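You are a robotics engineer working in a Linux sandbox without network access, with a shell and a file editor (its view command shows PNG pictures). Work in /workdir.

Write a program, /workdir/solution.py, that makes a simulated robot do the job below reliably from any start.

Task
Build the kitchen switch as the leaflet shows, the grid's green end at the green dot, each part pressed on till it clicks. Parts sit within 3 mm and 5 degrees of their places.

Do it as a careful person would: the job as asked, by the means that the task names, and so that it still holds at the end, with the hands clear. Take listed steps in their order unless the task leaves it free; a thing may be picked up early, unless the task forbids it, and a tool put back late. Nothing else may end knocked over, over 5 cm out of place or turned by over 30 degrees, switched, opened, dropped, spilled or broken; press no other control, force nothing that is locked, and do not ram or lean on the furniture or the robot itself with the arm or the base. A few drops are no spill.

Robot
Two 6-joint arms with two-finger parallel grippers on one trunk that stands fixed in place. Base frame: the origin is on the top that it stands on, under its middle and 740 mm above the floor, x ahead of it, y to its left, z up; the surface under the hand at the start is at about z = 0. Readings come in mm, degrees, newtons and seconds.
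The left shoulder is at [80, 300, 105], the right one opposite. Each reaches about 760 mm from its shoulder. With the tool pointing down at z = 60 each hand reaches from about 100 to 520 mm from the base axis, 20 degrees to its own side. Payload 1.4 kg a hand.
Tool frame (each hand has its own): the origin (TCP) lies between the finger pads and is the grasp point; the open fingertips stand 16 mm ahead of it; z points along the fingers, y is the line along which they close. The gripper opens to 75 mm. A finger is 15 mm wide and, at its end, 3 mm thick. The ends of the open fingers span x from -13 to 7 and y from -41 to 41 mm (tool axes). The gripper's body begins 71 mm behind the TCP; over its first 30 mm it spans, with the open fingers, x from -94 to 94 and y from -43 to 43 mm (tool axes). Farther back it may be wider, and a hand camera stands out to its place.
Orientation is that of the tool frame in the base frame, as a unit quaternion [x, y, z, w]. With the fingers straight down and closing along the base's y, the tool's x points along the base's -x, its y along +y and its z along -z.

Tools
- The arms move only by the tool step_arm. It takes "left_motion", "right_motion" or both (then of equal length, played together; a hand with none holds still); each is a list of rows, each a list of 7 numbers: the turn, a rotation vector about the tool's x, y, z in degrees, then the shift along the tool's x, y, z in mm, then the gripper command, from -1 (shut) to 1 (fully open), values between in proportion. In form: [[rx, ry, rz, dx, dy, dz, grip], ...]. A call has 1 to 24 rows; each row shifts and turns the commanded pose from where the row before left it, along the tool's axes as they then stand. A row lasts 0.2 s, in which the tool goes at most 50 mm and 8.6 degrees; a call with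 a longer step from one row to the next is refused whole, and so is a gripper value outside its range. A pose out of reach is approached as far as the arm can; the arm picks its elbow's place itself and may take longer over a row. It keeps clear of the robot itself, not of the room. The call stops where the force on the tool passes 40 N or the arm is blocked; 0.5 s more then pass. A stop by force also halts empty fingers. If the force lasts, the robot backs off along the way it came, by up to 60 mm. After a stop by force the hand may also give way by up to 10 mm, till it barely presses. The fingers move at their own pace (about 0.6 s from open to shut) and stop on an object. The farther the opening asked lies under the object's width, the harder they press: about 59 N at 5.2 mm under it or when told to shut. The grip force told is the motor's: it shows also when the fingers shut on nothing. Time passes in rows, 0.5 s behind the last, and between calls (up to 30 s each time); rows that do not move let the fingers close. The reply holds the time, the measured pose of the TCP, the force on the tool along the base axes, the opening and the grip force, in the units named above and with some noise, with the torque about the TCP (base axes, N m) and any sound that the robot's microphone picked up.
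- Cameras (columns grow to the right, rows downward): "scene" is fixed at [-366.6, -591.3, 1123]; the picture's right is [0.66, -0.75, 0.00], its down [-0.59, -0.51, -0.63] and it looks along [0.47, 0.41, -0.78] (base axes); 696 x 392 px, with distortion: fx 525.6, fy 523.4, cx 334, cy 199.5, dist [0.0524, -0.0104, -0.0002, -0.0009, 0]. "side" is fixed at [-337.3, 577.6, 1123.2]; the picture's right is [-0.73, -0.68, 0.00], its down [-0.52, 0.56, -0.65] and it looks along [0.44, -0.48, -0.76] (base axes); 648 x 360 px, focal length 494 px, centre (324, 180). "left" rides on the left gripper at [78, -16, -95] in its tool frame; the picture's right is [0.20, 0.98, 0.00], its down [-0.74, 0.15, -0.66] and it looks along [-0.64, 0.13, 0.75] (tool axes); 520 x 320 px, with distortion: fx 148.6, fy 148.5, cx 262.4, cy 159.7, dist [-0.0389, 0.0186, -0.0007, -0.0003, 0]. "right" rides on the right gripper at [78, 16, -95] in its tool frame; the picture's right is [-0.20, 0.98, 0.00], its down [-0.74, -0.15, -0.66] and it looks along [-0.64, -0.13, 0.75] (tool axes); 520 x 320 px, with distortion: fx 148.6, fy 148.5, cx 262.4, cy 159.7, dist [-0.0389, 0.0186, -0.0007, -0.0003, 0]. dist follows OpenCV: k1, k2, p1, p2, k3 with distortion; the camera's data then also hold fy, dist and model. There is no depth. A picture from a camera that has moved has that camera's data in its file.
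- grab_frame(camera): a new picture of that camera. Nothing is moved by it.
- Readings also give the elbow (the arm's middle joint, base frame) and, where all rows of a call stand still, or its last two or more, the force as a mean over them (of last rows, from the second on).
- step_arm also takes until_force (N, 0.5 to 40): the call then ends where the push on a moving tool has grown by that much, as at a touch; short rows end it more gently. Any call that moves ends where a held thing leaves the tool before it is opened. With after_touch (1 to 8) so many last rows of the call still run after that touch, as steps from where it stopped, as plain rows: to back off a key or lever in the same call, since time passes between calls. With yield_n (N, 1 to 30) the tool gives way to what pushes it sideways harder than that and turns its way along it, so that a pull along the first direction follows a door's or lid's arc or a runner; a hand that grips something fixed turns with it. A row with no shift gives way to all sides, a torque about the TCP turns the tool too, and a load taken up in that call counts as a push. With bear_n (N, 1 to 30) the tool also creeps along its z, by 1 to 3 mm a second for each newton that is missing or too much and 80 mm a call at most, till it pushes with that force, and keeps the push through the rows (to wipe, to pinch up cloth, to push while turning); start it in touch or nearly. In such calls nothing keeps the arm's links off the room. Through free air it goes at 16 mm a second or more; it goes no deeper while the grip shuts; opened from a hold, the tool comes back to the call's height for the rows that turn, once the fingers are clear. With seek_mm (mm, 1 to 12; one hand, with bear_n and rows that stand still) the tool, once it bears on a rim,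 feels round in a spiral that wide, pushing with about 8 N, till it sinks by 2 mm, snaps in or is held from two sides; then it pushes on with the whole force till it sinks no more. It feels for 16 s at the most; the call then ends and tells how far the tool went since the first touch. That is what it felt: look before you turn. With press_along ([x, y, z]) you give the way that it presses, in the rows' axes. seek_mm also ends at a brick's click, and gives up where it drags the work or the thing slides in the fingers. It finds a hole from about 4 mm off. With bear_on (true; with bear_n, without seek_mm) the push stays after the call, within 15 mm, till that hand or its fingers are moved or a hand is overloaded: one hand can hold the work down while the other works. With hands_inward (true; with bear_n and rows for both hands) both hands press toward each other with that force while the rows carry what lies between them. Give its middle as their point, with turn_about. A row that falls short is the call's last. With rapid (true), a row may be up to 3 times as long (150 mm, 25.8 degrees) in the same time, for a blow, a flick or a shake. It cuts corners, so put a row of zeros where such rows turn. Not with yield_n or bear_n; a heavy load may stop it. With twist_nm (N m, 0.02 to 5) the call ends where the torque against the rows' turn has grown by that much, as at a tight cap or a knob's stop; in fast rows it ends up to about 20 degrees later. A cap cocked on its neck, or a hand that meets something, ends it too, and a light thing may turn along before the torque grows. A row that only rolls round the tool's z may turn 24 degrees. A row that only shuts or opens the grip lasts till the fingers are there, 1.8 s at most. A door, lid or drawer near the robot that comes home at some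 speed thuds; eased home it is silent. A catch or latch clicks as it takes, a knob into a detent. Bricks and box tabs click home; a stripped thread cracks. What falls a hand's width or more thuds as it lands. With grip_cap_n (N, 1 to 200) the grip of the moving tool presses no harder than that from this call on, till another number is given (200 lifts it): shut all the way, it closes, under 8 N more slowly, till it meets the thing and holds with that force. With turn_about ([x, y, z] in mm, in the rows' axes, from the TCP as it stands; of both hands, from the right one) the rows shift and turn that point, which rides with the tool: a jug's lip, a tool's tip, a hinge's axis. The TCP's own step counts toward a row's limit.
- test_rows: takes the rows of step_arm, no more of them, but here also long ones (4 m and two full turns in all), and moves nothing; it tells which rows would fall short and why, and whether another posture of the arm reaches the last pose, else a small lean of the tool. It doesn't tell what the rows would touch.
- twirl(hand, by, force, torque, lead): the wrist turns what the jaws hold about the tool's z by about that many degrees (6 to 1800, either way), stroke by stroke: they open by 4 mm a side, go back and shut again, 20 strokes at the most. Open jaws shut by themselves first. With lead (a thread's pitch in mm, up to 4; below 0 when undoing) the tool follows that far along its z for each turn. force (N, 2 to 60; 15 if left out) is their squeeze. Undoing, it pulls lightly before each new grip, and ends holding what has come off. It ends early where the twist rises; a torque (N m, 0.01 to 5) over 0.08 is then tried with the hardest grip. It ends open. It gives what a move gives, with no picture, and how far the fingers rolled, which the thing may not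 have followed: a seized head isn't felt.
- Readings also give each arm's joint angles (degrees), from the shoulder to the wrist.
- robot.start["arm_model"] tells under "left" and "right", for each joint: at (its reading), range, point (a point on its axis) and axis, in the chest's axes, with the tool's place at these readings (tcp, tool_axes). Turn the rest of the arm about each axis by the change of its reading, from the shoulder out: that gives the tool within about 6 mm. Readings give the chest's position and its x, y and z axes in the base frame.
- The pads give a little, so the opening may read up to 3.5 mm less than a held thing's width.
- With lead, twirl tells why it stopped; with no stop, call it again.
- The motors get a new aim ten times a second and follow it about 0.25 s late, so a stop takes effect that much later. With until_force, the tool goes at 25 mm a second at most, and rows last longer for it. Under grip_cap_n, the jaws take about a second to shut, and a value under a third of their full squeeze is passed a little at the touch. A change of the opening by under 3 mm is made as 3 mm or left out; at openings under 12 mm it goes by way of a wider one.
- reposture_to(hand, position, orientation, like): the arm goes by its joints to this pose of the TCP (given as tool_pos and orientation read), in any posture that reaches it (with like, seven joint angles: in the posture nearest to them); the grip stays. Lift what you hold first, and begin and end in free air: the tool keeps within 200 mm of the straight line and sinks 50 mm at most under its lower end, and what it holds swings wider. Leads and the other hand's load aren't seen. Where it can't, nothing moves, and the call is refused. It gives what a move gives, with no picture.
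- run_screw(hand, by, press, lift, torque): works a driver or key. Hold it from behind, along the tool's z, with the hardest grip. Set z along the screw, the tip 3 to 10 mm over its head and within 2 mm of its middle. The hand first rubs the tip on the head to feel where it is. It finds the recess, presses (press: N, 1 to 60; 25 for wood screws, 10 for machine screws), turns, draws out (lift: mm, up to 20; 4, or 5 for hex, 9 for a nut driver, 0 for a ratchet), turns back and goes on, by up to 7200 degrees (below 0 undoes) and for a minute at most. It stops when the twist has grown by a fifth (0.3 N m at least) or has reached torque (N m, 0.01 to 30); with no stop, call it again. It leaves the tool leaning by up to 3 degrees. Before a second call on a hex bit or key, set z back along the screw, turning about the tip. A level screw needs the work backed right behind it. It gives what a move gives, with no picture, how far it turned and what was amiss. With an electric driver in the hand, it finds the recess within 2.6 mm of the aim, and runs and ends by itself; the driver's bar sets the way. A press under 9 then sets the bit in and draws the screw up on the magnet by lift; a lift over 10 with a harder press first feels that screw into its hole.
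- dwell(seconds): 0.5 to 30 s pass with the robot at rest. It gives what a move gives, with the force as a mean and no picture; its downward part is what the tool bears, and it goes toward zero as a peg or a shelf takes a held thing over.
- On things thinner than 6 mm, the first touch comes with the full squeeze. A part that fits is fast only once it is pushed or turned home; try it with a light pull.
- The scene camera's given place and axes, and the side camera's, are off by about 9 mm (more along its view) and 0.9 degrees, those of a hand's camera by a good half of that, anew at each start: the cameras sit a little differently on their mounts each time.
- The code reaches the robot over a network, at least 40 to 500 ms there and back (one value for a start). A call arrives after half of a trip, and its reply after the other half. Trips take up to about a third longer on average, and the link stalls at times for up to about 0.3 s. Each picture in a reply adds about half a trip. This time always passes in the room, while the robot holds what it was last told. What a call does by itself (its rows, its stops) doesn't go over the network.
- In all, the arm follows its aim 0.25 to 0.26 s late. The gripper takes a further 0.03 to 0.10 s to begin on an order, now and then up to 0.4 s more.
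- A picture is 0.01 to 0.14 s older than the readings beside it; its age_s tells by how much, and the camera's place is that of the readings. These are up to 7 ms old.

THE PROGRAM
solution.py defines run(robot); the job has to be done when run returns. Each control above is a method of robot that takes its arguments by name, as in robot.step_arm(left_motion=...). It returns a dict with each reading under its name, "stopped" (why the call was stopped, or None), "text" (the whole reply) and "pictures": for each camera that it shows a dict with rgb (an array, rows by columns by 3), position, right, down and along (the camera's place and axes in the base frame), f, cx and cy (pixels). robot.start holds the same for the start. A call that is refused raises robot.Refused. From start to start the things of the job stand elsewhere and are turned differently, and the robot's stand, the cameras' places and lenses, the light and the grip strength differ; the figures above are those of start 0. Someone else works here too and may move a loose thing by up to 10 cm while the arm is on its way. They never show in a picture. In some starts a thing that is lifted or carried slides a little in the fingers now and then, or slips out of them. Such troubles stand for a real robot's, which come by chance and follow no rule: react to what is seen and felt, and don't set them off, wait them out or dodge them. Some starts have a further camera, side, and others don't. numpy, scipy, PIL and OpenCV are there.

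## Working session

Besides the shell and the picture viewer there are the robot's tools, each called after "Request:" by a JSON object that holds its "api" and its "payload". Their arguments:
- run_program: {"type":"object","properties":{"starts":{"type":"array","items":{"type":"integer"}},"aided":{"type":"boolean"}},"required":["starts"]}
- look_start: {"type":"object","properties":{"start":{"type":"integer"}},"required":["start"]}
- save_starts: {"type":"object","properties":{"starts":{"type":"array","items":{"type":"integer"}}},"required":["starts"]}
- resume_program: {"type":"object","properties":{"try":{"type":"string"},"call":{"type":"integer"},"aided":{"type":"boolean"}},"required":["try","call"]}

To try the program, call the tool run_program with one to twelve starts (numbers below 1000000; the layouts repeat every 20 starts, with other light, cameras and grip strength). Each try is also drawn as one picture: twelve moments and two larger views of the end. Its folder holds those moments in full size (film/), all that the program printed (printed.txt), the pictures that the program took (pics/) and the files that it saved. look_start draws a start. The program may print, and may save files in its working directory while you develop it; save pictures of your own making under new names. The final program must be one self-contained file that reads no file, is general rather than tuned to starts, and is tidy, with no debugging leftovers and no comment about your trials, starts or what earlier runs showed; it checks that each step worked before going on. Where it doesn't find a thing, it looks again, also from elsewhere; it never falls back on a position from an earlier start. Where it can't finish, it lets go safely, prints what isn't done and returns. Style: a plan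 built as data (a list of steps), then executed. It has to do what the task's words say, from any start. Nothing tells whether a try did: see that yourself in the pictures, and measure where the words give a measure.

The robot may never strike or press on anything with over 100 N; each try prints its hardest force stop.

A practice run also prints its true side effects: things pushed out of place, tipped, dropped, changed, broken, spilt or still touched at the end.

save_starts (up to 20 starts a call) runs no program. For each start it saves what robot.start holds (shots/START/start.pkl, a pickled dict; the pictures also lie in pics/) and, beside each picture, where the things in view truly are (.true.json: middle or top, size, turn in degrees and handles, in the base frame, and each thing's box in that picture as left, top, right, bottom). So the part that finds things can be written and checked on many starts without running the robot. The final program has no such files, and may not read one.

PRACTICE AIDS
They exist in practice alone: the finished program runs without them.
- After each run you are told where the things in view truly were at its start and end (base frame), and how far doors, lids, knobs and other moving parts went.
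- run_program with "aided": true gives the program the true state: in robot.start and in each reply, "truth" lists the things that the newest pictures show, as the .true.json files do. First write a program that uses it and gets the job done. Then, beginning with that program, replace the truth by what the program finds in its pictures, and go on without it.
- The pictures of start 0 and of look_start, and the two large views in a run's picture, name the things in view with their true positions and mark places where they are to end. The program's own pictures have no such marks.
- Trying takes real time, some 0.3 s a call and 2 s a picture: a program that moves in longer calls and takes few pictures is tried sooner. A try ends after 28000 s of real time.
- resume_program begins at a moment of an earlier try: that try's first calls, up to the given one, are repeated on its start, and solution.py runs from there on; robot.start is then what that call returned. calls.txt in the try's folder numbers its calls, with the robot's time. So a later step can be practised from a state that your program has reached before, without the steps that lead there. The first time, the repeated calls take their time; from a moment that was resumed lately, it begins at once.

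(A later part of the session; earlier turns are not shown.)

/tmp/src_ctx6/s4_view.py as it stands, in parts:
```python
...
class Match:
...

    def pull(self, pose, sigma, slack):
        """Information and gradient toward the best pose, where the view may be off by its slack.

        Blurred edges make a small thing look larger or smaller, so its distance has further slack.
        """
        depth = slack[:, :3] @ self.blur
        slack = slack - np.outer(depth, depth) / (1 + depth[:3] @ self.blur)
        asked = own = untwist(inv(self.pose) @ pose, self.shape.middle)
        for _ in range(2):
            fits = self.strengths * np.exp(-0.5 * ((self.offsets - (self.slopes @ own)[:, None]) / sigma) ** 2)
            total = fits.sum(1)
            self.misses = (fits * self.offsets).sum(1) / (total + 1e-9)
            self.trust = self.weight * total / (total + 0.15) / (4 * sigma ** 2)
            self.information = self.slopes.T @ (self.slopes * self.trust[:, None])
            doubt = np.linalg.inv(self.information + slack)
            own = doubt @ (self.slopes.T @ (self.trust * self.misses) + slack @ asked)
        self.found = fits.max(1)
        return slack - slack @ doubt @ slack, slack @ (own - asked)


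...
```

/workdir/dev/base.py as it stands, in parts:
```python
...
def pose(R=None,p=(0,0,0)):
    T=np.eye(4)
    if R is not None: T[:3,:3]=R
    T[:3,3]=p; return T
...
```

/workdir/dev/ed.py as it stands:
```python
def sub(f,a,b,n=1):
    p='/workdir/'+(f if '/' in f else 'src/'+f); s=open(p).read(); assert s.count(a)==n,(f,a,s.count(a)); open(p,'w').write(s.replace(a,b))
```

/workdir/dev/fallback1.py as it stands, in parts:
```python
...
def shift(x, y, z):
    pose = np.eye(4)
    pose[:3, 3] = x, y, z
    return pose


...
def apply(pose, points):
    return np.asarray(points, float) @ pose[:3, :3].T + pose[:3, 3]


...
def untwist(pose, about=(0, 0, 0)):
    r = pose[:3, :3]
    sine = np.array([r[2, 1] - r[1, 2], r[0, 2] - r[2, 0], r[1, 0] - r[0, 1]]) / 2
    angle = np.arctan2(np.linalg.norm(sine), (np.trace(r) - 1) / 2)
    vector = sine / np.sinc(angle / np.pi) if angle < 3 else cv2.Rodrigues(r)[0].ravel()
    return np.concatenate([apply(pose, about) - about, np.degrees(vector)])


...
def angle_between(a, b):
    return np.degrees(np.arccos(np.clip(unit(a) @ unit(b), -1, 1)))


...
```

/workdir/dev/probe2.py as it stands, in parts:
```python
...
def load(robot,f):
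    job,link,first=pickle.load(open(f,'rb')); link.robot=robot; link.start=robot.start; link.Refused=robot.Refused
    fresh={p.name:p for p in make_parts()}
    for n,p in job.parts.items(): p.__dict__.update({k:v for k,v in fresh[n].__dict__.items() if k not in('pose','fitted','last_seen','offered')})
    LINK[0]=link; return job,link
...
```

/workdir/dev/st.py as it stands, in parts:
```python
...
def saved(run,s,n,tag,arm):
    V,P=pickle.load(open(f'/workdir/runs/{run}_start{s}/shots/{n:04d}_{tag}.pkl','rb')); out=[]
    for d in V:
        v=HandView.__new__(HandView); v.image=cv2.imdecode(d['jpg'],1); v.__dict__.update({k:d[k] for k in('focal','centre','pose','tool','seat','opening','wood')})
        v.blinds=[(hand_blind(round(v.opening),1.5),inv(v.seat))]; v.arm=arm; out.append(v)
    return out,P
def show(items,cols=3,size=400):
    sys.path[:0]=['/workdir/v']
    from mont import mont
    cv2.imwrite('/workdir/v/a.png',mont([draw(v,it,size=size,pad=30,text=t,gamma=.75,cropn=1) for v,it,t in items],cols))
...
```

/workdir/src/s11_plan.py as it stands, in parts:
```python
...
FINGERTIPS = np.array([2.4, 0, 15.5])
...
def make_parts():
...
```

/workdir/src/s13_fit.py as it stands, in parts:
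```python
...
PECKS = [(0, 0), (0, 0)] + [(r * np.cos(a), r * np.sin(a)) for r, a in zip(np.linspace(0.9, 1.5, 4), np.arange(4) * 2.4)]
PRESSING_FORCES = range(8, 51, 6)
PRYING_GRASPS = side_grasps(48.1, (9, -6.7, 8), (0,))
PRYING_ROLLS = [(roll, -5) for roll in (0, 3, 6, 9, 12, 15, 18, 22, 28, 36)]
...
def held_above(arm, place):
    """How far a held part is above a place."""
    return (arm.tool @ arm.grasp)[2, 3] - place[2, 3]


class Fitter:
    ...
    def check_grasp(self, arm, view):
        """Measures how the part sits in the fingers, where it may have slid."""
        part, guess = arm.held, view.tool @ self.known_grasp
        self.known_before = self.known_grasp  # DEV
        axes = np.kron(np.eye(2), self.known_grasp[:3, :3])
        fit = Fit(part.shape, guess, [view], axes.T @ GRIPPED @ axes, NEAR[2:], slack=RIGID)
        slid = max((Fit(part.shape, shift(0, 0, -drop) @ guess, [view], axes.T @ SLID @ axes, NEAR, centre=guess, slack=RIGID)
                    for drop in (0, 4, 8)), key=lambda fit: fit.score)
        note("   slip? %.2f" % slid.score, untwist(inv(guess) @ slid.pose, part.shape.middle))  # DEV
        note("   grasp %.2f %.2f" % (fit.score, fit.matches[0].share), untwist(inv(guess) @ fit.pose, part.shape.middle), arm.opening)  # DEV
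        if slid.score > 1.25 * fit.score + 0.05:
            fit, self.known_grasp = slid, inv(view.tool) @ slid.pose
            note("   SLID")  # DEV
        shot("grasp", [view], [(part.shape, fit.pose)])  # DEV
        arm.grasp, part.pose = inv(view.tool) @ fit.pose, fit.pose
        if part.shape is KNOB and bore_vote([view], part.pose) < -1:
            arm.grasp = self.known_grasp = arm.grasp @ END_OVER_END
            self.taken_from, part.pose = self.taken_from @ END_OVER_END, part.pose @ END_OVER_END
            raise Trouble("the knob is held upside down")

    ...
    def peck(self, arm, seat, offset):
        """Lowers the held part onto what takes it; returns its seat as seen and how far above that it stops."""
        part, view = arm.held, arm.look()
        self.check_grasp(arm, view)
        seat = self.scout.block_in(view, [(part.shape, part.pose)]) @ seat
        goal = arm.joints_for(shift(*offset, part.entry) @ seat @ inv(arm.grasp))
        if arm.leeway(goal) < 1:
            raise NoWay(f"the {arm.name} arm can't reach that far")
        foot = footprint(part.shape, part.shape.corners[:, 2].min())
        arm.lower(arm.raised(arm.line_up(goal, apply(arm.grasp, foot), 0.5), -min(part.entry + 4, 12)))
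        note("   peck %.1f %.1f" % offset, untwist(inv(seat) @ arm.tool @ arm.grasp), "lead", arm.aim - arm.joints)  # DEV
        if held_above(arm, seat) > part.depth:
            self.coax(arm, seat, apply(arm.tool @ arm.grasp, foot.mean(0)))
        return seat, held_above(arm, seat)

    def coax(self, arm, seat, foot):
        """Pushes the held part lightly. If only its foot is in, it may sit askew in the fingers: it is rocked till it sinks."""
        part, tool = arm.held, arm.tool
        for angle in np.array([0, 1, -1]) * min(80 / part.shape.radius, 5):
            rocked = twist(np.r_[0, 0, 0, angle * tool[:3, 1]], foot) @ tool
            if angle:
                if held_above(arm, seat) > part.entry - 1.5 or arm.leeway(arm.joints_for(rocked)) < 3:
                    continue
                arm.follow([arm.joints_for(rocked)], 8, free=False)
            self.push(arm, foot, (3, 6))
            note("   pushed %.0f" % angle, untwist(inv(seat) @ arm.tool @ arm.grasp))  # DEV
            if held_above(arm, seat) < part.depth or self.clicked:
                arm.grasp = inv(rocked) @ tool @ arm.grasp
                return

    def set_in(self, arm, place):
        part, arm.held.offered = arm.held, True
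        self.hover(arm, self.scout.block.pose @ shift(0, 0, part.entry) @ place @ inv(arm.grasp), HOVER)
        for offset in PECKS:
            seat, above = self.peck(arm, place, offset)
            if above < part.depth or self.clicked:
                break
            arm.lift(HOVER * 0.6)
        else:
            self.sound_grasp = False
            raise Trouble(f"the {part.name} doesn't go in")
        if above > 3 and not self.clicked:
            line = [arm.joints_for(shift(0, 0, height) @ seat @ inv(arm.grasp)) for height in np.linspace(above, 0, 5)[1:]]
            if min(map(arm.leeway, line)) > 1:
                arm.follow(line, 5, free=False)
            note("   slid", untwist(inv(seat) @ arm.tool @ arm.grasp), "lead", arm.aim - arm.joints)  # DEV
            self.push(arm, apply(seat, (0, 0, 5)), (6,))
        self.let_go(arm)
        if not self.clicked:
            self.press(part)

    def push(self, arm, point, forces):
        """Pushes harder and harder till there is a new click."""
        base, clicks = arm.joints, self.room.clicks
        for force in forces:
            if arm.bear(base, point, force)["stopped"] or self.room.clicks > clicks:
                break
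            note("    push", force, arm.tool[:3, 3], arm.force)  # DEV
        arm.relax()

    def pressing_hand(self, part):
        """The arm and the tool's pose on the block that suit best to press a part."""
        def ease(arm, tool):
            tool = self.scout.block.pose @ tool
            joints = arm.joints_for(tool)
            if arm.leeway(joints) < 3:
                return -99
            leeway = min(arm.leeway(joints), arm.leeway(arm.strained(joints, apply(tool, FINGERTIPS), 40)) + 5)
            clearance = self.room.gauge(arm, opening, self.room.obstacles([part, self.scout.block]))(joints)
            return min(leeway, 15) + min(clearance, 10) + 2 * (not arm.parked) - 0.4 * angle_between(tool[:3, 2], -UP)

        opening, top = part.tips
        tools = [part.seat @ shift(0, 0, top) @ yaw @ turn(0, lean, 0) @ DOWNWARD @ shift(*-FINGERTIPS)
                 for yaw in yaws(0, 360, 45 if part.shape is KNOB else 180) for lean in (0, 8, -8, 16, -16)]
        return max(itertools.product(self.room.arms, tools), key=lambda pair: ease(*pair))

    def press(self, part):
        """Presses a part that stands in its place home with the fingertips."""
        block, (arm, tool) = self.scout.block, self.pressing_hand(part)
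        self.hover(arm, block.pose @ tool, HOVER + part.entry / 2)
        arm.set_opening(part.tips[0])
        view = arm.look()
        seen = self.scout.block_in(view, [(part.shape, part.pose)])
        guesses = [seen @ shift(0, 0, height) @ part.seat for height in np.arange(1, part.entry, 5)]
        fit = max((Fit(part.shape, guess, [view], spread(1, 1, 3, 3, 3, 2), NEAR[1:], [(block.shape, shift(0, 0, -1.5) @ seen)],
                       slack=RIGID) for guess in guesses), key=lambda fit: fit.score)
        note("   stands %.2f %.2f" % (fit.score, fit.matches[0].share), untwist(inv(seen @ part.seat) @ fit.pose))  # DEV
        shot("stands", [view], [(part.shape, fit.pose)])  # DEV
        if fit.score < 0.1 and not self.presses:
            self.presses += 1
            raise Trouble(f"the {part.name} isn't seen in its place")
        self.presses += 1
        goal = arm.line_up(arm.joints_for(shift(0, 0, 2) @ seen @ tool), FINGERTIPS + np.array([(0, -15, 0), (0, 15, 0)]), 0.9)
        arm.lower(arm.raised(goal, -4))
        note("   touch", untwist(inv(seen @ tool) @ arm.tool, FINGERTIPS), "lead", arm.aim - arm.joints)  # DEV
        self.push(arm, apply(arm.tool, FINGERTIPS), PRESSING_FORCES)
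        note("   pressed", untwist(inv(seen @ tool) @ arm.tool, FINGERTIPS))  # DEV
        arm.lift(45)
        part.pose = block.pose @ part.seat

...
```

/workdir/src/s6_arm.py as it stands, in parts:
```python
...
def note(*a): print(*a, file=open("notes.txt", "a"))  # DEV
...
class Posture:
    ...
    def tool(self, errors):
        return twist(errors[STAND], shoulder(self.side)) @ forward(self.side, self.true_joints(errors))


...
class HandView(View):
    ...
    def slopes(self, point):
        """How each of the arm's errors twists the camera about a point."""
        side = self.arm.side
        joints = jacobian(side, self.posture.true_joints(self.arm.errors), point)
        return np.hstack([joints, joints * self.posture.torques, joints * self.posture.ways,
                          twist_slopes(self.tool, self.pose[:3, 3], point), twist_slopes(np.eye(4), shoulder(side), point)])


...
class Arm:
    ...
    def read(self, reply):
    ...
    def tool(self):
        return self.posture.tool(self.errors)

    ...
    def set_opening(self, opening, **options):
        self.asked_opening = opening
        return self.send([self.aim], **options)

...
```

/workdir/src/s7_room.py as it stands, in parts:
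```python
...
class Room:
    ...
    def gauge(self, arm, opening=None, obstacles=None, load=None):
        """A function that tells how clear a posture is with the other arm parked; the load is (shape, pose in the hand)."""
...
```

```bash
cd /workdir; sed -n 1,80p src/s11_plan.py; grep -n "89\|stopped\|force" runs/031_start36/notes.txt | head -20
```

```text
from s10_parts import *  # DEV


# ----------------------------------------------------------------------- parts and grasps

FINGERTIPS = np.array([2.4, 0, 15.5])
PAD = np.array([(x, 0, z) for z in np.arange(15.5, -13, -1.5)
                for x in np.linspace(FINGER_FRONT, finger_back(z), int(24 - z) * 2 // 3 + 1)])
PAD_PRESSURE = np.interp(PAD[:, 2], (-13, 15.5), (0.1, 1))
SPARES = ((16.5, 0), (10, 0.3), (28, 0.1))

DBG = False  # DEV
Grasp = namedtuple("Grasp", "pose width opening cost")


def side_grasps(width, face, angles, lying=None, places=(0,), cost=0.0, yaw=0):
    """Grasps that pinch a part across its y, on a face (half its length, lowest z, highest z).

    An angle leans the hand from above toward the part's x. The fingertips stay inside the face's
    far edge and, where the hand leans much, above the x given as `lying`. A yaw turns all this.
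    """
    half, low, high = face
    tips = np.stack(np.meshgrid(np.arange(1 - half, half - 1, 0.5), [0], np.arange(low - 4, high + 4, 0.5)), axis=-1)
    tips, grasps = np.float32(tips.reshape(-1, 1, 3)), []
    for angle, roll in itertools.product(angles, (0, 180)):
        tool = turn(0, angle, 0) @ turn(0, 0, roll) @ DOWNWARD @ shift(*-FINGERTIPS)
        x, _, z = np.moveaxis(tips + np.float32(apply(tool, PAD)), -1, 0)
        barred = (z < low + 2 if angle <= 90 else z > high - 2) & (np.abs(x) < half + 2)
        if lying is not None and 20 < angle < 160:
            barred |= x < lying
        pressure = ((np.abs(x) < half) & (z > low) & (z < high)) * np.float32(PAD_PRESSURE)
        hold = pressure.sum(1)
        merit = hold * (1 - 0.06 * np.abs((x * pressure).sum(1)) / (hold + 0.1)) * ~barred.any(1)
        if merit.max() > 5:
            pose, weak = shift(*tips[merit.argmax(), 0]) @ tool, ramp(merit.max(), 20, 5)
            grasps += [Grasp(turn(0, 0, yaw) @ shift(place, 0, 0) @ pose, width, min(width + spare, FULL_OPENING),
                             cost + weak + 0.004 * abs(place) + unusual) for place in places for spare, unusual in SPARES]
            if DBG: print(width, angle, roll, round(float(merit.max())))  # DEV
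    return grasps


class Part(Thing):
    """A part of the switch, how it may lie and be held, and where it belongs on the block.

    `entry` is how far above its seat it meets what takes it, `lies` are the turns in which it may
    be found, `rests` the tilts in which it may be put down on the way, each with a cost, and `tips`
    the opening and the height at which the fingertips press it.
    """

    def __init__(self, name, shape, seat, entry, grasps, lies, rests, tips, hand):
        super().__init__(name, shape)
        self.seat, self.entry, self.grasps = seat, entry, grasps
        self.depth = max(0.65 * entry, entry - 5)
        self.attitudes = [turn(*vector) for vector in lies]
        self.rests, self.tips, self.hand = rests, tips, hand
        self.offered = self.fitted = False

    def off_seat(self, block, pose):
        """How far the part is off its seat at a pose: sideways, upward and in angle."""
        offsets = [untwist(inv(block.pose @ self.seat @ symmetry) @ pose) for symmetry in self.shape.symmetries]
        x = min(offsets, key=lambda x: abs(x[5]))
        return np.hypot(x[0], x[1]), x[2], np.linalg.norm(x[3:5] if self.shape is KNOB else x[3:])

    def in_place(self, block, pose):
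        """Whether at this pose the part stands in what takes it, so that it only has to be pressed."""
        aside, above, angle = self.off_seat(block, pose)
        return aside < 2.5 + 0.1 * above and -4 < above < self.entry - 1 and angle < min(250 / self.shape.radius, 10)


def make_parts():
    face = (HEAD[0] / 2, 3.3, HEAD_TOP)
    heads = (side_grasps(HEAD[1], face, (0, 15, 25, 35, 42, 50, 58, 66, 76, 87), -7)
             + side_grasps(HEAD[1], face, (58, 72, 87), 3, cost=0.6)
             + side_grasps(28.1, (10.5, -19, -2.5), (95, 115, 135), -5, cost=0.3)
             + side_grasps(28.1, (10.5, -19, -2.5), (95, 115), 3, cost=0.7)
             + side_grasps(HEAD[0], (HEAD[1] / 2, 0, HEAD_TOP), (25, 40, 55), -8, cost=1.0, yaw=90))
    plate = side_grasps(48.1, (9, 0.3, 8), (0, 20, -20), None, (0, -25, 25))
    shell = side_grasps(58.4, (9, 3, 13.6), (0, 20, -20), None, (0, -25, 25))
    cap = (side_grasps(23.7, (7.2, -1.3, 8.2), (0, 15, 25, 33, 40, 48, 56, 66, 77), -4.5)
           + side_grasps(18.2, (4.9, -12, -1), (115, 135), -4, cost=1.0)
9:  12   base [10.8  -1.75  0.   -0.43 -1.22] 0.43210559838995466 [-0.01 -0.01 -0.03 -0.07  0.05]
14:  17   base [ 9.79 -0.79 -4.28 -0.39 -1.07] 3.3895661972740854 [-0.02  0.02 -0.06 -2.27 -2.37]
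21: 125   recognised dimmer 0.23 (array([ 227.04, -363.89,   22.11]), 87)
22: 125   recognised black switch 0.34 (array([ 334.1 , -289.75,   21.56]), 88)
40: 144    grasp 0.35 0.89 [-0.15 -0.25 -0.22 -1.25  0.33 -0.08] 47.0
41: 144    true-est(tool) [ 0.08 -0.62 -0.15] in tool [26.73 -0.37  9.68] down [0.38 0.23 0.89]
44: 146    grasp 0.33 0.89 [-0.07 -0.32 -0.22 -1.06  0.05 -0.11] 47.0
61: 189   recognised dimmer 0.33 (array([ 227.08, -364.52,   22.16]), 87)
62: 189   HOME? dimmer 0.33 388.8 -30.8 87.6 False 0
63: 189   plan 3.98 r+8(z10 o44) r+7(z0 o44) r-44(z0 o46) r+42(z29 o46)
104: 244     push 8 [382.43  -9.05  89.04] [-2.2 -2.6  7.6]
156: 334    true-est(tool) [ 0.15 -0.86  0.69] in tool [13.41 -0.82 21.89] down [-0.37 -0.12  0.92]
181: 368    peck 0.0 0.0 [ 0.16  0.15 16.39 -0.62  1.89  0.02] lead [-0.29  1.27  0.92 -0.6   0.03 -0.22]
187: 378    touch [ 0.14  0.49 -9.3  -1.16 -0.52  0.89] lead [-0.24  2.49  0.74 -0.81 -0.1  -0.2 ]
189: 380     push 14 [336.57  -2.54  89.94] [-1.  -1.9 13.7]
276: 523     push 3 [344.76  -3.88  74.89] [-0.9  0.7  5.7]
314: 567    pushed 0 [ 0.26  1.59  9.89  0.1  -0.04  0.04]
354: 621    >> stopped in row 1 (left hand): the force on the tool passed its limit at 89 N (the readings are from after the stop); the commanded pose is now the measured one
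```

```bash
cd /workdir; sed -n 80,110p src/s11_plan.py; sed -n 325,375p runs/031_start36/notes.txt
```

```text
           + side_grasps(18.2, (4.9, -12, -1), (115, 135), -4, cost=1.0)
           + side_grasps(14.4, (11.8, -0.3, 8.2), (25, 40, 55), -6, cost=1.0, yaw=90))
    barrel = side_grasps(21.1, (5, 1, 14.6), range(0, 181, 15), -6)
    level, on_head = (0, 0, 0), (180, 0, 0)
    modules = [Part(name, shape, shift((slot - 1.5) * PITCH, 0, BLOCK_TOP + 8), 24, heads,
                    ((0, -87, 0), (76, 0, 0), level, on_head), {0: 0.3, 87: 0.2}, (19, HEAD_TOP + rocker), "right")
               for slot, (name, shape, rocker) in enumerate([("dimmer", DIMMER, 0), ("black switch", BLACK_SWITCH, 2.5),
                                                             ("red switch", RED_SWITCH, 2.5), ("fuse module", FUSE_MODULE, 0)])]
    on_block, on_module = shift(0, 0, BLOCK_TOP), shift(0, 0, HEAD_TOP)
    return [Part("grid", GRID, on_block, 5, plate, (level,), {0: 0.2}, (36, 8), "left"), *modules,
            Part("cover", COVER, on_block, 10, shell, (level,), {0: 0.2}, (42, 13.6), "left"),
            Part("fuse carrier", CARRIER, modules[3].seat @ on_module, 15, cap,
                 ((0, -77, 0), (77, 0, 0), level, on_head), {77: 0.2}, (6, 8.2), "right"),
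            Part("knob", KNOB, modules[0].seat @ on_module, 10, barrel,
                 (level, (0, -35, 0), (0, -90, 0)), {0: 0.2, 90: 1.5}, (6, 15.6), "right")]


# ---------------------------------------------------------------------- planning regrasps

MOST_TILT = 68.0

Leg = namedtuple("Leg", "arm start grasp stop final")


def lifted_outline(shape, pose):
    """A shape's edges as balls without size, a little above the ground."""
    return np.pad(apply(pose, shape.lines[0][::4]) + 7 * UP, ((0, 0), (0, 1)))


class Planner:
    """Finds the cheapest chain of grasps and rests that takes a part to its seat; a held part's grasp may be unsound for that."""
 586   plan 1.10 l+0(z0 o74) l+0(z45 o74)
 592    spot 0.55 1.00 [-0.25 -1.21 -1.03 -0.02 -0.64 -0.03]
 593    land 1 0.52
 595    descend [ 0.07 -0.1  -0.11  0.12  0.02 -0.01] lead [ 0.27  0.51 -0.9  -0.16  0.2   0.46] relax [0. 0. 0. 0. 0. 0.] 0.14
 596    spot 0.51 1.00 [-0.08 -1.38 -1.51 -0.3  -0.73 -0.1 ]
 596    miss [-0.46 -0.11  1.68]
 597    opening 57.2 58.4
 599    slip? 0.36 [ 0.13  0.03 -0.2  -0.39 -0.09 -0.5 ]
 599    grasp 0.36 0.91 [ 0.09  0.03 -0.14 -0.25 -0.11 -0.49] 57.2
 599    true-est(tool) [ 0.01  0.42 -1.71] in tool [-26.64   0.46  13.56] down [0.03 0.1  0.99]
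 599   plan 0.50 l-6(z38 o74) l+0(z45 o74)
 601    slip? 0.35 [ 0.11  0.07 -0.3  -0.79  0.46 -0.59]
 601    grasp 0.36 0.91 [ 0.03  0.08 -0.29 -0.53  0.47 -0.57] 57.2
 601    true-est(tool) [ 0.01  0.17 -0.54] in tool [-26.58   0.25  14.87] down [0.05 0.04 1.  ]
 601    block 0.37 [ 1.18  0.99 -0.21  0.24 -0.27 -0.04]
 605    land 4 0.48
 606    peck 0.0 0.0 [-1.13 -0.23  4.2   0.07  0.84 -0.26] lead [ 0.06  3.01 -0.68 -0.2   0.1   0.35]
 607    slid [ 0.02 -0.84  4.55 -0.67 -0.17 -0.08] lead [ 0.32  1.07 -0.69 -0.23  0.59  0.56]
 608     push 6 [319.17  -1.63  69.71] [-0.3  0.9  7.5]
 614    block 0.27 [ 1.02  0.17 -0.25 -0.28 -0.16 -0.11]
 614    stands 0.46 0.75 [-0.52  0.57  6.82  0.17  6.28 -0.03]
 614    land 0 0.50
 615    touch [-1.08 -0.85 -6.4   0.5  -0.44 -0.14] lead [ 0.16  3.02 -0.34 -0.8   0.11  0.33]
 616     push 8 [346.12  -4.93  79.54] [-2.6  2.1  9.3]
 617     push 14 [345.98  -4.93  78.76] [-0.6  0.1 15. ]
 618     push 20 [345.87  -4.87  77.71] [-0.3 -0.3 21.1]
 619     push 26 [344.92  -3.88  74.29] [-0.8 -1.3 26.1]
 620     push 32 [344.83  -3.52  70.55] [-0.2 -1.1 33. ]
 621    >> heard: snap
 621    >> stopped in row 1 (left hand): the force on the tool passed its limit at 89 N (the readings are from after the stop); the commanded pose is now the measured one
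 623    pressed [-0.31 -0.38 -1.42  0.1  -0.12  0.4 ]
 634   refind block 0.46 [ 0.14 -0.2  -0.13 -0.1  -0.04  0.09]
 634   recognised cover 0.22 (array([346.53,  -3.37,  51.37]), 0)
 634   HOME? cover 0.22 0.2 -0.4 0.6 True 1
 634 STEP fit fuse carrier
 643   recognised fuse carrier 0.32 (array([ 416.24, -206.06,   17.35]), 80)
 643   HOME? fuse carrier 0.32 234.9 -48.4 101.2 False 0
 643   plan 2.16 r-47(z11 o40) r+32(z51 o40)
 647    spot 0.33 1.00 [-0.54 -1.06  0.23 -0.24 -1.51  0.83]
 647    land 0 0.64
 649    descend [ 0.13  0.17 -0.04  0.01  0.02 -0.01] lead [-0.55  0.79 -0.21 -0.1  -0.71 -0.52] relax [-0.01 -0.1   0.02 -0.01  0.02 -0.  ] 0.17
 650    spot 0.39 1.00 [-0.25 -1.15  0.3  -0.7  -1.08  1.03]
 650    miss [-0.87  1.21 -0.35]
 651    opening 23.0 23.7
 653    slip? 0.19 [ 0.15 -0.19 -1.12  0.37  0.74  0.55]
 653    grasp 0.18 0.44 [ 0.28  0.05 -0.25  0.01  0.08  0.15] 23.0
 653    true-est(tool) [1.42 0.97 0.18] in tool [-2.87  1.02 21.26] down [0.77 0.1  0.63]
 653   plan 0.98 r-50(z53 o40) r+34(z51 o40)
 656    slip? 0.24 [ 0.39  0.37  1.23 -0.39 -2.56  1.28]
 656    grasp 0.19 0.51 [-0.12  0.11  0.14 -0.06 -0.12  0.39] 23.0
 656    true-est(tool) [-1.22  1.68  0.64] in tool [-4.96  1.79 21.62] down [-0.56  0.07  0.82]
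```

```bash
cd /workdir; python3 - <<'E'
import sys; sys.path[:0]=['dev']
from ed import sub
sub('s11_plan.py','''    `entry` is how far above its seat it meets what takes it, `lies` are the turns in which it may
    be found, `rests` the tilts in which it may be put down on the way, each with a cost, and `tips`
    the opening and the height at which the fingertips press it.
    """

    def __init__(self, name, shape, seat, entry, grasps, lies, rests, tips, hand):
        super().__init__(name, shape)
        self.seat, self.entry, self.grasps = seat, entry, grasps
        self.depth = max(0.65 * entry, entry - 5)
''','''    `heights` above its seat: where it meets what takes it, under which it is surely in, and under
    which only its catch holds it up. `lies` are the turns in which it may be found, `rests` the
    tilts in which it may be put down on the way, each with a cost, and `tips` the opening, the
    height and the force with which the fingertips press it.
    """

    def __init__(self, name, shape, seat, heights, grasps, lies, rests, tips, hand):
        super().__init__(name, shape)
        self.seat, self.grasps = seat, grasps
        self.entry, self.depth, self.catch = heights
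''')
sub('s11_plan.py','''BLOCK_TOP + 8), 24, heads,
                    ((0, -87, 0), (76, 0, 0), level, on_head), {0: 0.3, 87: 0.2}, (19, HEAD_TOP + rocker), "right")''','''BLOCK_TOP + 8), (24, 19, 10.5), heads,
                    ((0, -87, 0), (76, 0, 0), level, on_head), {0: 0.3, 87: 0.2}, Tips(19, HEAD_TOP + rocker, 32), "right")''')
sub('s11_plan.py','''on_block, 5, plate, (level,), {0: 0.2}, (36, 8), "left")''','''on_block, (5, 3.25, 3), plate, (level,), {0: 0.2}, Tips(36, 8, 26), "left")''')
sub('s11_plan.py','''on_block, 10, shell, (level,), {0: 0.2}, (42, 13.6), "left")''','''on_block, (10, 6.5, 3), shell, (level,), {0: 0.2}, Tips(42, 13.6, 26), "left")''')
sub('s11_plan.py','''on_module, 15, cap,''','''on_module, (15, 12, 7), cap,''')
sub('s11_plan.py','''{77: 0.2}, (6, 8.2), "right")''','''{77: 0.2}, Tips(6, 8.2, 32), "right")''')
sub('s11_plan.py','''on_module, 10, barrel,''','''on_module, (10, 6.5, 5), barrel,''')
sub('s11_plan.py','''{0: 0.2, 90: 1.5}, (6, 15.6), "right")''','''{0: 0.2, 90: 1.5}, Tips(6, 15.6, 32), "right")''')
sub('s11_plan.py','''Grasp = namedtuple("Grasp", "pose width opening cost")
''','''Grasp = namedtuple("Grasp", "pose width opening cost")
Tips = namedtuple("Tips", "opening height force")
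''')
sub('s13_fit.py','''PRESSING_FORCES = range(8, 51, 6)
''','''GENTLE_FORCE = 14
''')
sub('s13_fit.py','''        if held_above(arm, seat) > part.depth:
            self.coax(arm, seat, apply(arm.tool @ arm.grasp, foot.mean(0)))
        return seat, held_above(arm, seat)
''','''        above = held_above(arm, seat)
        if above > part.depth:
            self.push(arm, apply(arm.tool @ arm.grasp, foot.mean(0)), (3, 6))
            note("   pushed", untwist(inv(seat) @ arm.tool @ arm.grasp))  # DEV
        return seat, min(above, held_above(arm, seat))
''')
s=open('src/s13_fit.py').read()
a=s.index('    def coax('); b=s.index('    def set_in(')
open('src/s13_fit.py','w').write(s[:a]+s[b:])
sub('s13_fit.py','''    def push(self, arm, point, forces):
        """Pushes harder and harder till there is a new click."""
        base, clicks = arm.joints, self.room.clicks
        for force in forces:
''','''    def push(self, arm, point, forces, highest=np.inf):
        """Pushes harder and harder till there is a new click; only gently above a height, where a jam could give way with a bang."""
        base, clicks = arm.joints, self.room.clicks
        for force in forces:
            if force > GENTLE_FORCE and arm.tool[2, 3] > highest:
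                note("    too high", arm.tool[2, 3] - highest)  # DEV
                break
''')
sub('s13_fit.py','''            clearance = self.room.gauge(arm, opening, self''','''            clearance = self.room.gauge(arm, part.tips.opening, self''')
sub('s13_fit.py','''        opening, top = part.tips
        tools = [part.seat @ shift(0, 0, top) @''','''        tools = [part.seat @ shift(0, 0, part.tips.height) @''')
sub('s13_fit.py','''arm.set_opening(part.tips[0])''','''arm.set_opening(part.tips.opening)''')
sub('s13_fit.py','''        self.push(arm, apply(arm.tool, FINGERTIPS), PRESSING_FORCES)
''','''        hardest = part.tips.force + 12 * (self.presses > 1 and not self.clicked)
        self.push(arm, apply(arm.tool, FINGERTIPS), range(8, hardest + 1, 6), (seen @ tool)[2, 3] + part.catch)
''')
E
grep -n "tips\b" src/*.py | head -20; grep -n -B3 "SLID" runs/03[01]_start*/notes.txt runs/029_start*/notes.txt | grep -v "^--" | wc -l; cat dev/t35.py; cat dev/st.py; cat dev/snaps2.py
```

```text
src/s11_plan.py:20:    An angle leans the hand from above toward the part's x. The fingertips stay inside the face's
src/s11_plan.py:24:    tips = np.stack(np.meshgrid(np.arange(1 - half, half - 1, 0.5), [0], np.arange(low - 4, high + 4, 0.5)), axis=-1)
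src/s11_plan.py:25:    tips, grasps = np.float32(tips.reshape(-1, 1, 3)), []
src/s11_plan.py:28:        x, _, z = np.moveaxis(tips + np.float32(apply(tool, PAD)), -1, 0)
src/s11_plan.py:36:            pose, weak = shift(*tips[merit.argmax(), 0]) @ tool, ramp(merit.max(), 20, 5)
src/s11_plan.py:48:    tilts in which it may be put down on the way, each with a cost, and `tips` the opening, the
src/s11_plan.py:49:    height and the force with which the fingertips press it.
src/s11_plan.py:52:    def __init__(self, name, shape, seat, heights, grasps, lies, rests, tips, hand):
src/s11_plan.py:57:        self.rests, self.tips, self.hand = rests, tips, hand
src/s13_fit.py:316:            clearance = self.room.gauge(arm, part.tips.opening, self.room.obstacles([part, self.scout.block]))(joints)
src/s13_fit.py:319:        tools = [part.seat @ shift(0, 0, part.tips.height) @ yaw @ turn(0, lean, 0) @ DOWNWARD @ shift(*-FINGERTIPS)
src/s13_fit.py:324:        """Presses a part that stands in its place home with the fingertips."""
src/s13_fit.py:327:        arm.set_opening(part.tips.opening)
src/s13_fit.py:342:        hardest = part.tips.force + 12 * (self.presses > 1 and not self.clicked)
44
from st import *
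import re,sys
run=sys.argv[1]
for d in sorted(glob.glob(f'/workdir/runs/{run}_start*')):
    L=open(d+'/notes.txt').read().splitlines(); s=d.split('start')[1]; row={}
    for f in sorted(glob.glob(d+'/shots/*_truth.pk')):
        n=int(f.split('/')[-1][:4]); name,t,kb=pickle.load(open(f,'rb')); P=pickle.load(open(f.replace('_truth.pk','_grasp.pkl'),'rb'))[1][0]
        i=max(k for k,l in enumerate(L) if l.startswith('%4d '%n) and 'true-est' in l)
        if 'block' not in L[i+1]: continue
        peck=[l for l in L[i:i+8] if 'peck' in l]
        h=float(re.findall(r'-?\d+\.?\d*(?:e-?\d+)?',peck[0].split('[')[1])[2]) if peck else -1
        dy=(t['yaw']-bearing(P[:,0])+90)%180-90
        row.setdefault(name[:6],[]).append('%+.0f/%d:%.0f h%.0f'%(0 if name=='knob' else dy,t.get('tilt',0),angle_between(P[:3,2],UP),h))
    print(s,' | '.join(k+' '+', '.join(v) for k,v in row.items()))
import sys,glob,pickle;sys.path[:0]=['/workdir/src','/workdir/dev']
import live
from live import *
import s6_arm
np.set_printoptions(precision=2,suppress=True,linewidth=170)
def state(run,s,i):
    f=glob.glob(f'/workdir/runs/{run}_start{s}/state_{i}_*.pkl')[0]
    job,link,_=pickle.load(open(f,'rb')); live.LINK[0]=link; return job,link
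def saved(run,s,n,tag,arm):
    V,P=pickle.load(open(f'/workdir/runs/{run}_start{s}/shots/{n:04d}_{tag}.pkl','rb')); out=[]
    for d in V:
        v=HandView.__new__(HandView); v.image=cv2.imdecode(d['jpg'],1); v.__dict__.update({k:d[k] for k in('focal','centre','pose','tool','seat','opening','wood')})
        v.blinds=[(hand_blind(round(v.opening),1.5),inv(v.seat))]; v.arm=arm; out.append(v)
    return out,P
def show(items,cols=3,size=400):
    sys.path[:0]=['/workdir/v']
    from mont import mont
    cv2.imwrite('/workdir/v/a.png',mont([draw(v,it,size=size,pad=30,text=t,gamma=.75,cropn=1) for v,it,t in items],cols))
import json
def picview(f,arm,opening=40):
    d=json.load(open(f[:-4]+'.json')); d['rgb']=cv2.imread(f)[...,::-1].copy()
    tool=fixed_view(d).pose@inv(MOUNTS[arm.side]@shift(0,0,0)); 
    nominal=np.eye(4); nominal[:3,:3]=MOUNTS[arm.side][:3,:3]; nominal[:3,3]=MOUNTS[arm.side][:3,3]
    a=copy.copy(arm); a.posture=Posture(arm.side,inverse(arm.side,tool),np.zeros(6)); a.opening=opening
    return HandView(d,a)
import glob,re,sys,collections,numpy as np
seat={'grid':45+8,'dimmer':53+13.3,'black':53+15.8,'red':53+15.8,'fuse module':66.3,'cover':58.6,'fuse carrier':74.5,'knob':81.9}
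R=collections.defaultdict(lambda:collections.defaultdict(list))
for run in sys.argv[1:]:
  for d in sorted(glob.glob(f'/workdir/runs/{run}_start*')):
    on=False
    for l in open(d+'/notes.txt'):
        if 'STEP fit' in l: st=l.split('fit ')[1].strip().replace(' switch','')
        if ' touch ' in l: on=True
        if 'heard' in l or 'pressed' in l: on=False
        m=re.search(r'push (\d+) \[(.*)\] \[(.*)\]',l)
        if m and on: R[st][int(m.group(1))].append(float(m.group(2).split()[2])-15.5-seat[st])
for st in R: print(st,'  '.join('%dN n%d %.1f/%.1f/%.1f'%(f,len(v),min(v),np.median(v),max(v)) for f,v in sorted(R[st].items())))
```

```bash
cd /workdir; cat > dev/t40.py <<'E'
from st import *
import re,sys
parts={p.name:p for p in make_parts()}
for d in sorted(sum((glob.glob(f'/workdir/runs/{r}_start*') for r in sys.argv[1:]),[])):
    L=open(d+'/notes.txt').read().splitlines(); run,s=d.split('/')[-1].split('_start')
    for l in L:
        if 'SLID' not in l: continue
        n=int(l[:4])
        try: name,t,kb=pickle.load(open(f'{d}/shots/{n:04d}_truth.pk','rb'))
        except Exception as e: print(run,s,n,'no truth'); continue
        (view,),_=saved(run,s,n,'grasp',None); part=parts[name]; guess=view.tool@kb
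        axes=np.kron(np.eye(2),kb[:3,:3])
        fit=Fit(part.shape,guess,[view],axes.T@GRIPPED@axes,NEAR[2:],slack=RIGID)
        slid=max((Fit(part.shape,shift(0,0,-drop)@guess,[view],axes.T@SLID@axes,NEAR,centre=guess,slack=RIGID) for drop in (0,4,8)),key=lambda f:f.score)
        m=slid.matches[0]; x=untwist(inv(slid.pose)@fit.pose,part.shape.middle); px=np.sqrt(np.average((m.slopes@x)**2,weights=m.weight))
        c=np.array(t.get('centre',t.get('top')))
        err=lambda P:(np.round(apply(P,part.shape.middle)-c,1),round(angle_between(P[:3,2],UP)),)
        print(run,s,n,name,'%.2f %.2f px %.1f'%(fit.score,slid.score,px),'x',x,'fit',*err(fit.pose),'slid',*err(slid.pose),'tilt',t.get('tilt'))
E
cd dev; python3 t40.py 028 029 030 031 032
```

```text
028 0 288 no truth
028 0 342 no truth
028 0 550 no truth
028 0 700 no truth
028 4 519 no truth
028 5 385 no truth
028 9 691 no truth
029 11 157 grid 0.30 0.50 px 2.8 x [ 0.74  0.51  2.57  0.83  2.82 -0.57] fit [-1.4 -1.1  2. ] 5 slid [-0.5 -0.8 -0.6] 2 tilt 2
029 15 467 red switch 0.19 0.48 px 6.6 x [-0.28 -0.17  3.96  1.5   6.1  -0.29] fit [ 2.5 -4.1  0. ] 76 slid [ 2.6 -0.2 -0.3] 82 tilt 80
029 17 338 red switch 0.29 0.30 px 0.3 x [ 0.3   0.15  1.45  0.08 -0.11 -0.09] fit [0.3 0.1 0.4] 87 slid [ 1.2 -0.9 -0.1] 87 tilt 90
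029 19 182 grid 0.23 0.36 px 4.1 x [ 0.17 -0.01  3.52  0.91  3.35 -0.11] fit [-0.9  0.4  4.2] 4 slid [-0.8  0.5  0.6] 2 tilt 3
029 19 458 red switch 0.25 0.39 px 1.3 x [-0.59  0.14 -2.75 -1.94 -0.18  0.72] fit [ 0.2 -0.2  0.2] 6 slid [ 0.1 -0.9  2.9] 7 tilt 6
029 5 370 red switch 0.23 0.34 px 0.9 x [ 0.02  0.32 -1.36  2.66  0.05  0.61] fit [-0.3 -0.6 -0.8] 92 slid [-1.6 -0.1 -0.8] 92 tilt 91Traceback (most recent call last):
  File "/workdir/dev/t40.py", line 5, in <module>
    L=open(d+'/notes.txt').read().splitlines(); run,s=d.split('/')[-1].split('_start')
      ~~~~^^^^^^^^^^^^^^^^
FileNotFoundError: [Errno 2] No such file or directory: '/workdir/runs/030_start14/notes.txt'
```

```bash
cd /workdir/dev; python3 t40.py 031 032; sed -n '/^ 2[67][0-9] /p' ../runs/031_start30/notes.txt | head -30; sed -n '/^ 4[0-4][0-9] /p' ../runs/031_start20/notes.txt | grep -v "land\|descend" | head -50
```

```text
031 20 716 fuse carrier 0.12 0.21 px 1.0 x [-1.72 -0.6  -3.66  0.22  6.34 -0.58] fit [-0.3 -0.  -0.5] 7 slid [-1.9 -0.   3.3] 11 tilt 8
031 20 817 fuse carrier 0.20 0.30 px 1.3 x [-1.55  0.37  1.1   0.34  7.95 -0.67] fit [1.3 1.2 0.2] 77 slid [1.5 2.4 1.7] 85 tilt 79
031 30 544 cover 0.20 0.41 px 2.9 x [ 1.62  0.14  0.73  0.5   0.21 -0.18] fit [0.7 1.1 1.5] 8 slid [ 0.  -0.4  0.9] 8 tilt 8
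031 35 148 grid 0.14 0.28 px 5.9 x [ 2.39  0.   -0.09 -0.07  1.69  0.33] fit [ 2.   2.  -1.5] 15 slid [-0.1  0.9 -1.7] 15 tilt 14
031 39 588 cover 0.12 0.46 px 3.7 x [-0.29  0.4   4.52  1.27 -0.7   0.04] fit [0.7 1.  4. ] 7 slid [ 0.5  0.4 -0.5] 5 tilt 5
 261    land 4 0.50
 262    touch [ 1.07  0.05 -8.15  0.33 -1.55 -0.75] lead [ 0.09  3.28  0.19 -0.68  0.08  0.12]
 263     push 8 [317.53 -94.75  90.21] [-0.6 -2.2 10.1]
 264     push 14 [317.49 -94.21  88.98] [ 0.5 -0.1 14.2]
 265     push 20 [318.08 -93.79  82.85] [ 0.8 -0.3 17.8]
 266    >> heard: snap
 267    pressed [ 0.09  0.17 -1.47  0.3  -0.88 -0.76]
 279   refind block 0.47 [ 0.27 -0.34  0.21 -0.2   0.14 -0.03]
 279   recognised dimmer 0.26 (array([337.34, -80.91,  30.84]), 172)
 279   HOME? dimmer 0.26 25.6 -22.1 172.5 True 1
 279 TROUBLE there is no way to take the dimmer
 279 STEP fit dimmer
 410   recognised red switch 0.10 None
 410 TROUBLE the red switch is no longer where it was
 410 STEP fit red switch
 427   refind board 0.40 [-0.11  0.28  0.03  0.05 -0.12  0.01]
 427   recognised red switch 0.10 None
 444   refind board 0.41 [ 0.27 -0.59  0.02  0.03 -0.09 -0.  ]
 444   recognised red switch 0.08 NoneTraceback (most recent call last):
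  File "/workdir/dev/t40.py", line 5, in <module>
    L=open(d+'/notes.txt').read().splitlines(); run,s=d.split('/')[-1].split('_start')
      ~~~~^^^^^^^^^^^^^^^^
FileNotFoundError: [Errno 2] No such file or directory: '/workdir/runs/032_start36/notes.txt'
```

```bash
cd /workdir; python3 - <<'E'
import sys; sys.path[:0]=['dev']
from ed import sub
sub('s13_fit.py','''        if slid.score > 1.25 * fit.score + 0.05:
''','''        if slid.score > 1.25 * fit.score + 0.05 and slid.matches[0].distance(fit.pose) > 2:
''')
sub('s4_view.py','''    def pull(self, pose, sigma, slack):''','''    def distance(self, pose):
        """By how many pixels the outline differs at another pose."""
        moves = self.slopes @ untwist(inv(self.pose) @ pose, self.shape.middle)
        return np.sqrt(self.weight @ moves ** 2 / (self.weight.sum() + 1e-9))

    def pull(self, pose, sigma, slack):''')
E
ls runs/031_start30/shots | grep "^02[789]"; ls runs/031_start20/shots | grep "^0[345]"; sed -n '/^ [345][0-9][0-9] /p' runs/031_start20/notes.txt | grep -v "land\|descend" | sed -n '/STEP fit red/,/STEP fit fuse/p' | head -60; ls runs/031_start20/pics | sed -n '60,140p' | tr '\n' ' '
```

```text
0279_inspect.pkl
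0279_inspect0.jpg
0279_inspect1.jpg
0279_inspect2.jpg
0288_inspect.pkl
0288_inspect0.jpg
0288_inspect1.jpg
0288_inspect2.jpg
0299_inspect.pkl
0299_inspect0.jpg
0299_inspect1.jpg
0299_inspect2.jpg
0301_stands.pkl
0301_stands0.jpg
0318_inspect.pkl
0318_inspect0.jpg
0318_inspect1.jpg
0318_inspect2.jpg
0329_inspect.pkl
0329_inspect0.jpg
0329_inspect1.jpg
0329_inspect2.jpg
0332_spot0.jpg
0338_spot0.jpg
0341_grasp.pkl
0341_grasp0.jpg
0341_truth.pk
0344_grasp.pkl
0344_grasp0.jpg
0344_truth.pk
0355_stands.pkl
0355_stands0.jpg
0372_inspect.pkl
0372_inspect0.jpg
0372_inspect1.jpg
0372_inspect2.jpg
0382_inspect.pkl
0382_inspect0.jpg
0382_inspect1.jpg
0382_inspect2.jpg
0385_spot0.jpg
0389_spot0.jpg
0392_grasp.pkl
0392_grasp0.jpg
0392_truth.pk
0395_grasp.pkl
0395_grasp0.jpg
0395_truth.pk
0472_inspect.pkl
0472_inspect0.jpg
0472_inspect1.jpg
0472_inspect2.jpg
0475_spot0.jpg
0480_spot0.jpg
0483_grasp.pkl
0483_grasp0.jpg
0483_truth.pk
0485_grasp.pkl
0485_grasp0.jpg
0485_truth.pk
0495_stands.pkl
0495_stands0.jpg
0515_inspect.pkl
0515_inspect0.jpg
0515_inspect1.jpg
0515_inspect2.jpg
0523_inspect.pkl
0523_inspect0.jpg
0523_inspect1.jpg
0523_inspect2.jpg
0527_spot0.jpg
0534_spot0.jpg
0537_grasp.pkl
0537_grasp0.jpg
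0537_truth.pk
0540_grasp.pkl
0540_grasp0.jpg
0540_truth.pk
0554_inspect.pkl
0554_inspect0.jpg
0554_inspect1.jpg
0554_inspect2.jpg
0557_spot0.jpg
0560_spot0.jpg
0563_grasp.pkl
0563_grasp0.jpg
0563_truth.pk
0566_grasp.pkl
0566_grasp0.jpg
0566_truth.pk
0577_stands.pkl
0577_stands0.jpg
0594_inspect.pkl
0594_inspect0.jpg
0594_inspect1.jpg
0594_inspect2.jpg
 372 STEP fit red switch
 382   recognised red switch 0.32 (array([ 227.88, -317.05,   21.41]), 86)
 382   HOME? red switch 0.32 280.5 -31.3 102.1 False 0
 382   plan 3.15 r+28(z10 o46) r-57(z9 o46) r+0(z9 o46) r+0(z29 o46)
 385    spot 0.40 1.00 [-0.01  1.13 -0.31 -0.06  0.07 -3.2 ]
 389    spot 0.46 1.00 [-0.49  0.77  0.53  0.27  1.73 -0.67]
 389    miss [ 0.41  0.71 -0.36]
 390    opening 29.1 29.7
 392    slip? 0.52 [ 0.49  0.38 -0.9   0.67 -5.19  0.54]
 392    grasp 0.49 0.90 [ 0.43  0.38 -0.69  0.68 -3.77  0.39] 29.1
 392    true-est(tool) [0.56 2.41 0.44] in tool [14.84  2.03 20.94] down [-0.22  0.11  0.97]
 392   plan 2.62 r+14(z50 o46) r-60(z9 o46) r+0(z9 o46) r+0(z29 o46)
 395    slip? 0.44 [-1.15  0.82 -1.2  -0.   -6.38 -0.99]
 395    grasp 0.39 0.90 [ 0.13  0.47 -0.67  0.15 -3.32 -0.21] 29.1
 395    true-est(tool) [ 1.89 -1.06 -0.65] in tool [15.99 -1.53 20.08] down [ 0.79 -0.34  0.51]
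 396    put down [-6.06  1.09  1.61  0.8   2.65 -0.13] 1.6061601843523547
 410   recognised red switch 0.10 None
 410 TROUBLE the red switch is no longer where it was
 410 STEP fit red switch
 427   refind board 0.40 [-0.11  0.28  0.03  0.05 -0.12  0.01]
 427   recognised red switch 0.10 None
 444   refind board 0.41 [ 0.27 -0.59  0.02  0.03 -0.09 -0.  ]
 444   recognised red switch 0.08 None
 462   refind block 0.44 [ 0.81  0.77  0.4   0.23 -0.04  0.06]
 462   refind board 0.38 [-0.6   0.62  0.41  0.07 -0.28  0.04]
 462   recognised red switch 0.13 (array([ 252.18, -325.23,   29.82]), 2)
 472   recognised red switch 0.20 (array([ 251.91, -325.11,   30.47]), 1)
 472   HOME? red switch 0.20 285.3 -18.5 16.9 False 0
 472   plan 1.00 r+0(z10 o46) r+0(z29 o46)
 475    spot 0.35 1.00 [ 0.47 -0.3   0.1   0.77 -1.27 -0.72]
 480    spot 0.34 1.00 [ 0.65  0.08 -0.46  0.99 -0.99 -0.29]
 480    miss [-1.21  0.28  1.58]
 481    opening 29.1 29.7
 483    slip? 0.31 [ 0.92 -0.37 -1.48 -1.77  0.8  -0.86]
 483    grasp 0.29 0.71 [ 0.11 -0.07 -0.21 -0.72  0.6  -0.21] 29.1
 483    true-est(tool) [ 1.24 -0.53  1.08] in tool [-1.75 -0.61 27.62] down [ 0.2  -0.2   0.96]
 483   plan 0.50 r-16(z58 o46) r+0(z29 o46)
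 485    slip? 0.30 [-1.37 -0.23  0.91  0.14  2.18  0.18]
 485    grasp 0.30 0.76 [-0.7  -0.25 -0.08  0.18  2.04  0.28] 29.1
 485    true-est(tool) [-1.16 -0.7  -1.02] in tool [-3.34 -0.94 25.4 ] down [ 0.01 -0.1   1.  ]
 485    block 0.32 [-0.41 -0.42  0.3   0.11 -0.   -0.15]
 487    peck 0.0 0.0 [-2.09 -0.3  15.58 -0.53 -0.93 -0.16] lead [ 0.5   2.46 -0.87  0.23  0.04  0.47]
 488    slid [-2.18 -0.23  7.15  0.29 -0.05  0.33] lead [ 0.54  0.98 -0.02 -1.07  0.12  0.55]
 489     push 6 [300.53 -42.16  82.5 ] [ 1.5 -0.7  8.7]
 495    block 0.33 [-0.84 -0.57  0.14  0.    0.23 -0.11]
 495    stands 0.22 0.83 [-0.1  -0.82 17.67  0.   -1.95 -1.17]
 497    touch [ 1.11  0.33 -9.06 -1.58 -1.4  -0.45] lead [ 0.47  3.89 -0.97 -0.07  0.05  0.35]
 498     push 8 [304.91 -46.04  93.12] [-0.9 -1.6  9.5]
 499     push 14 [305.26 -46.74  92.42] [ 0.2 -0.2 14.8]
 500     push 20 [305.3  -46.82  90.73] [-0.6 -0.3 20. ]
 501    >> heard: snap
 502    pressed [-0.01  0.63 -1.77 -0.56 -1.55 -0.5 ]
 515   refind block 0.43 [ 0.02 -0.71 -0.07 -0.01 -0.1  -0.02]
 515   recognised red switch 0.34 (array([304.27, -45.36,  48.71]), 1)
 515   HOME? red switch 0.34 0.1 -0.3 1.4 True 1
 515 STEP fit fuse module
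096_left.png 101_right.json 101_right.png 104_right.json 104_right.png 106_right.json 106_right.png 108_right.json 108_right.png 111_right.json 111_right.png 113_right.json 113_right.png 115_right.json 115_right.png 118_right.json 118_right.png 120_right.json 120_right.png 123_right.json 123_right.png 126_right.json 126_right.png 129_right.json 129_right.png 133_right.json 133_right.png 135_right.json 135_right.png 137_right.json 137_right.png 139_right.json 139_right.png 142_right.json 142_right.png 145_right.json 145_right.png 147_right.json 147_right.png 149_right.json 149_right.png 152_right.json 152_right.png 157_left.json 157_left.png 159_left.json 159_left.png 162_left.json 162_left.png 165_left.json 165_left.png 169_left.json 169_left.png 175_left.json 175_left.png 178_left.json 178_left.png 180_left.json 180_left.png 194_right.json 194_right.png 204_right.json 204_right.png 206_right.json 206_right.png 209_right.json 209_right.png 211_right.json 211_right.png 215_right.json 215_right.png 218_right.json 218_right.png 220_right.json 220_right.png 224_right.json 224_right.png 228_right.json 228_right.png 231_right.json 231_right.png 
```

```bash
cd /workdir; ls runs/031_start20/pics | grep png | grep "^4[0-7]" | tr '\n' ' '; cat > dev/t41.py <<'E'
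from st import *
import sys
V,P=saved('031',20,472,'inspect',None); V2,P2=saved('031',30,279,'inspect',None)
show([(v,[(RED_SWITCH,P[0])],'20/472') for v in V]+[(v,[(DIMMER,P2[0])],'30/279') for v in V2],3,400)
E
cd dev; python3 t41.py
```

```text
402_right.png 414_right.png 416_right.png 418_right.png 420_right.png 422_right.png 426_right.png 429_right.png 431_right.png 434_right.png 438_right.png 441_right.png 444_right.png 452_right.png 455_right.png 457_right.png 460_right.png 462_right.png 464_right.png 467_right.png 469_right.png 471_right.png 473_right.png 475_right.png 478_right.png 
```

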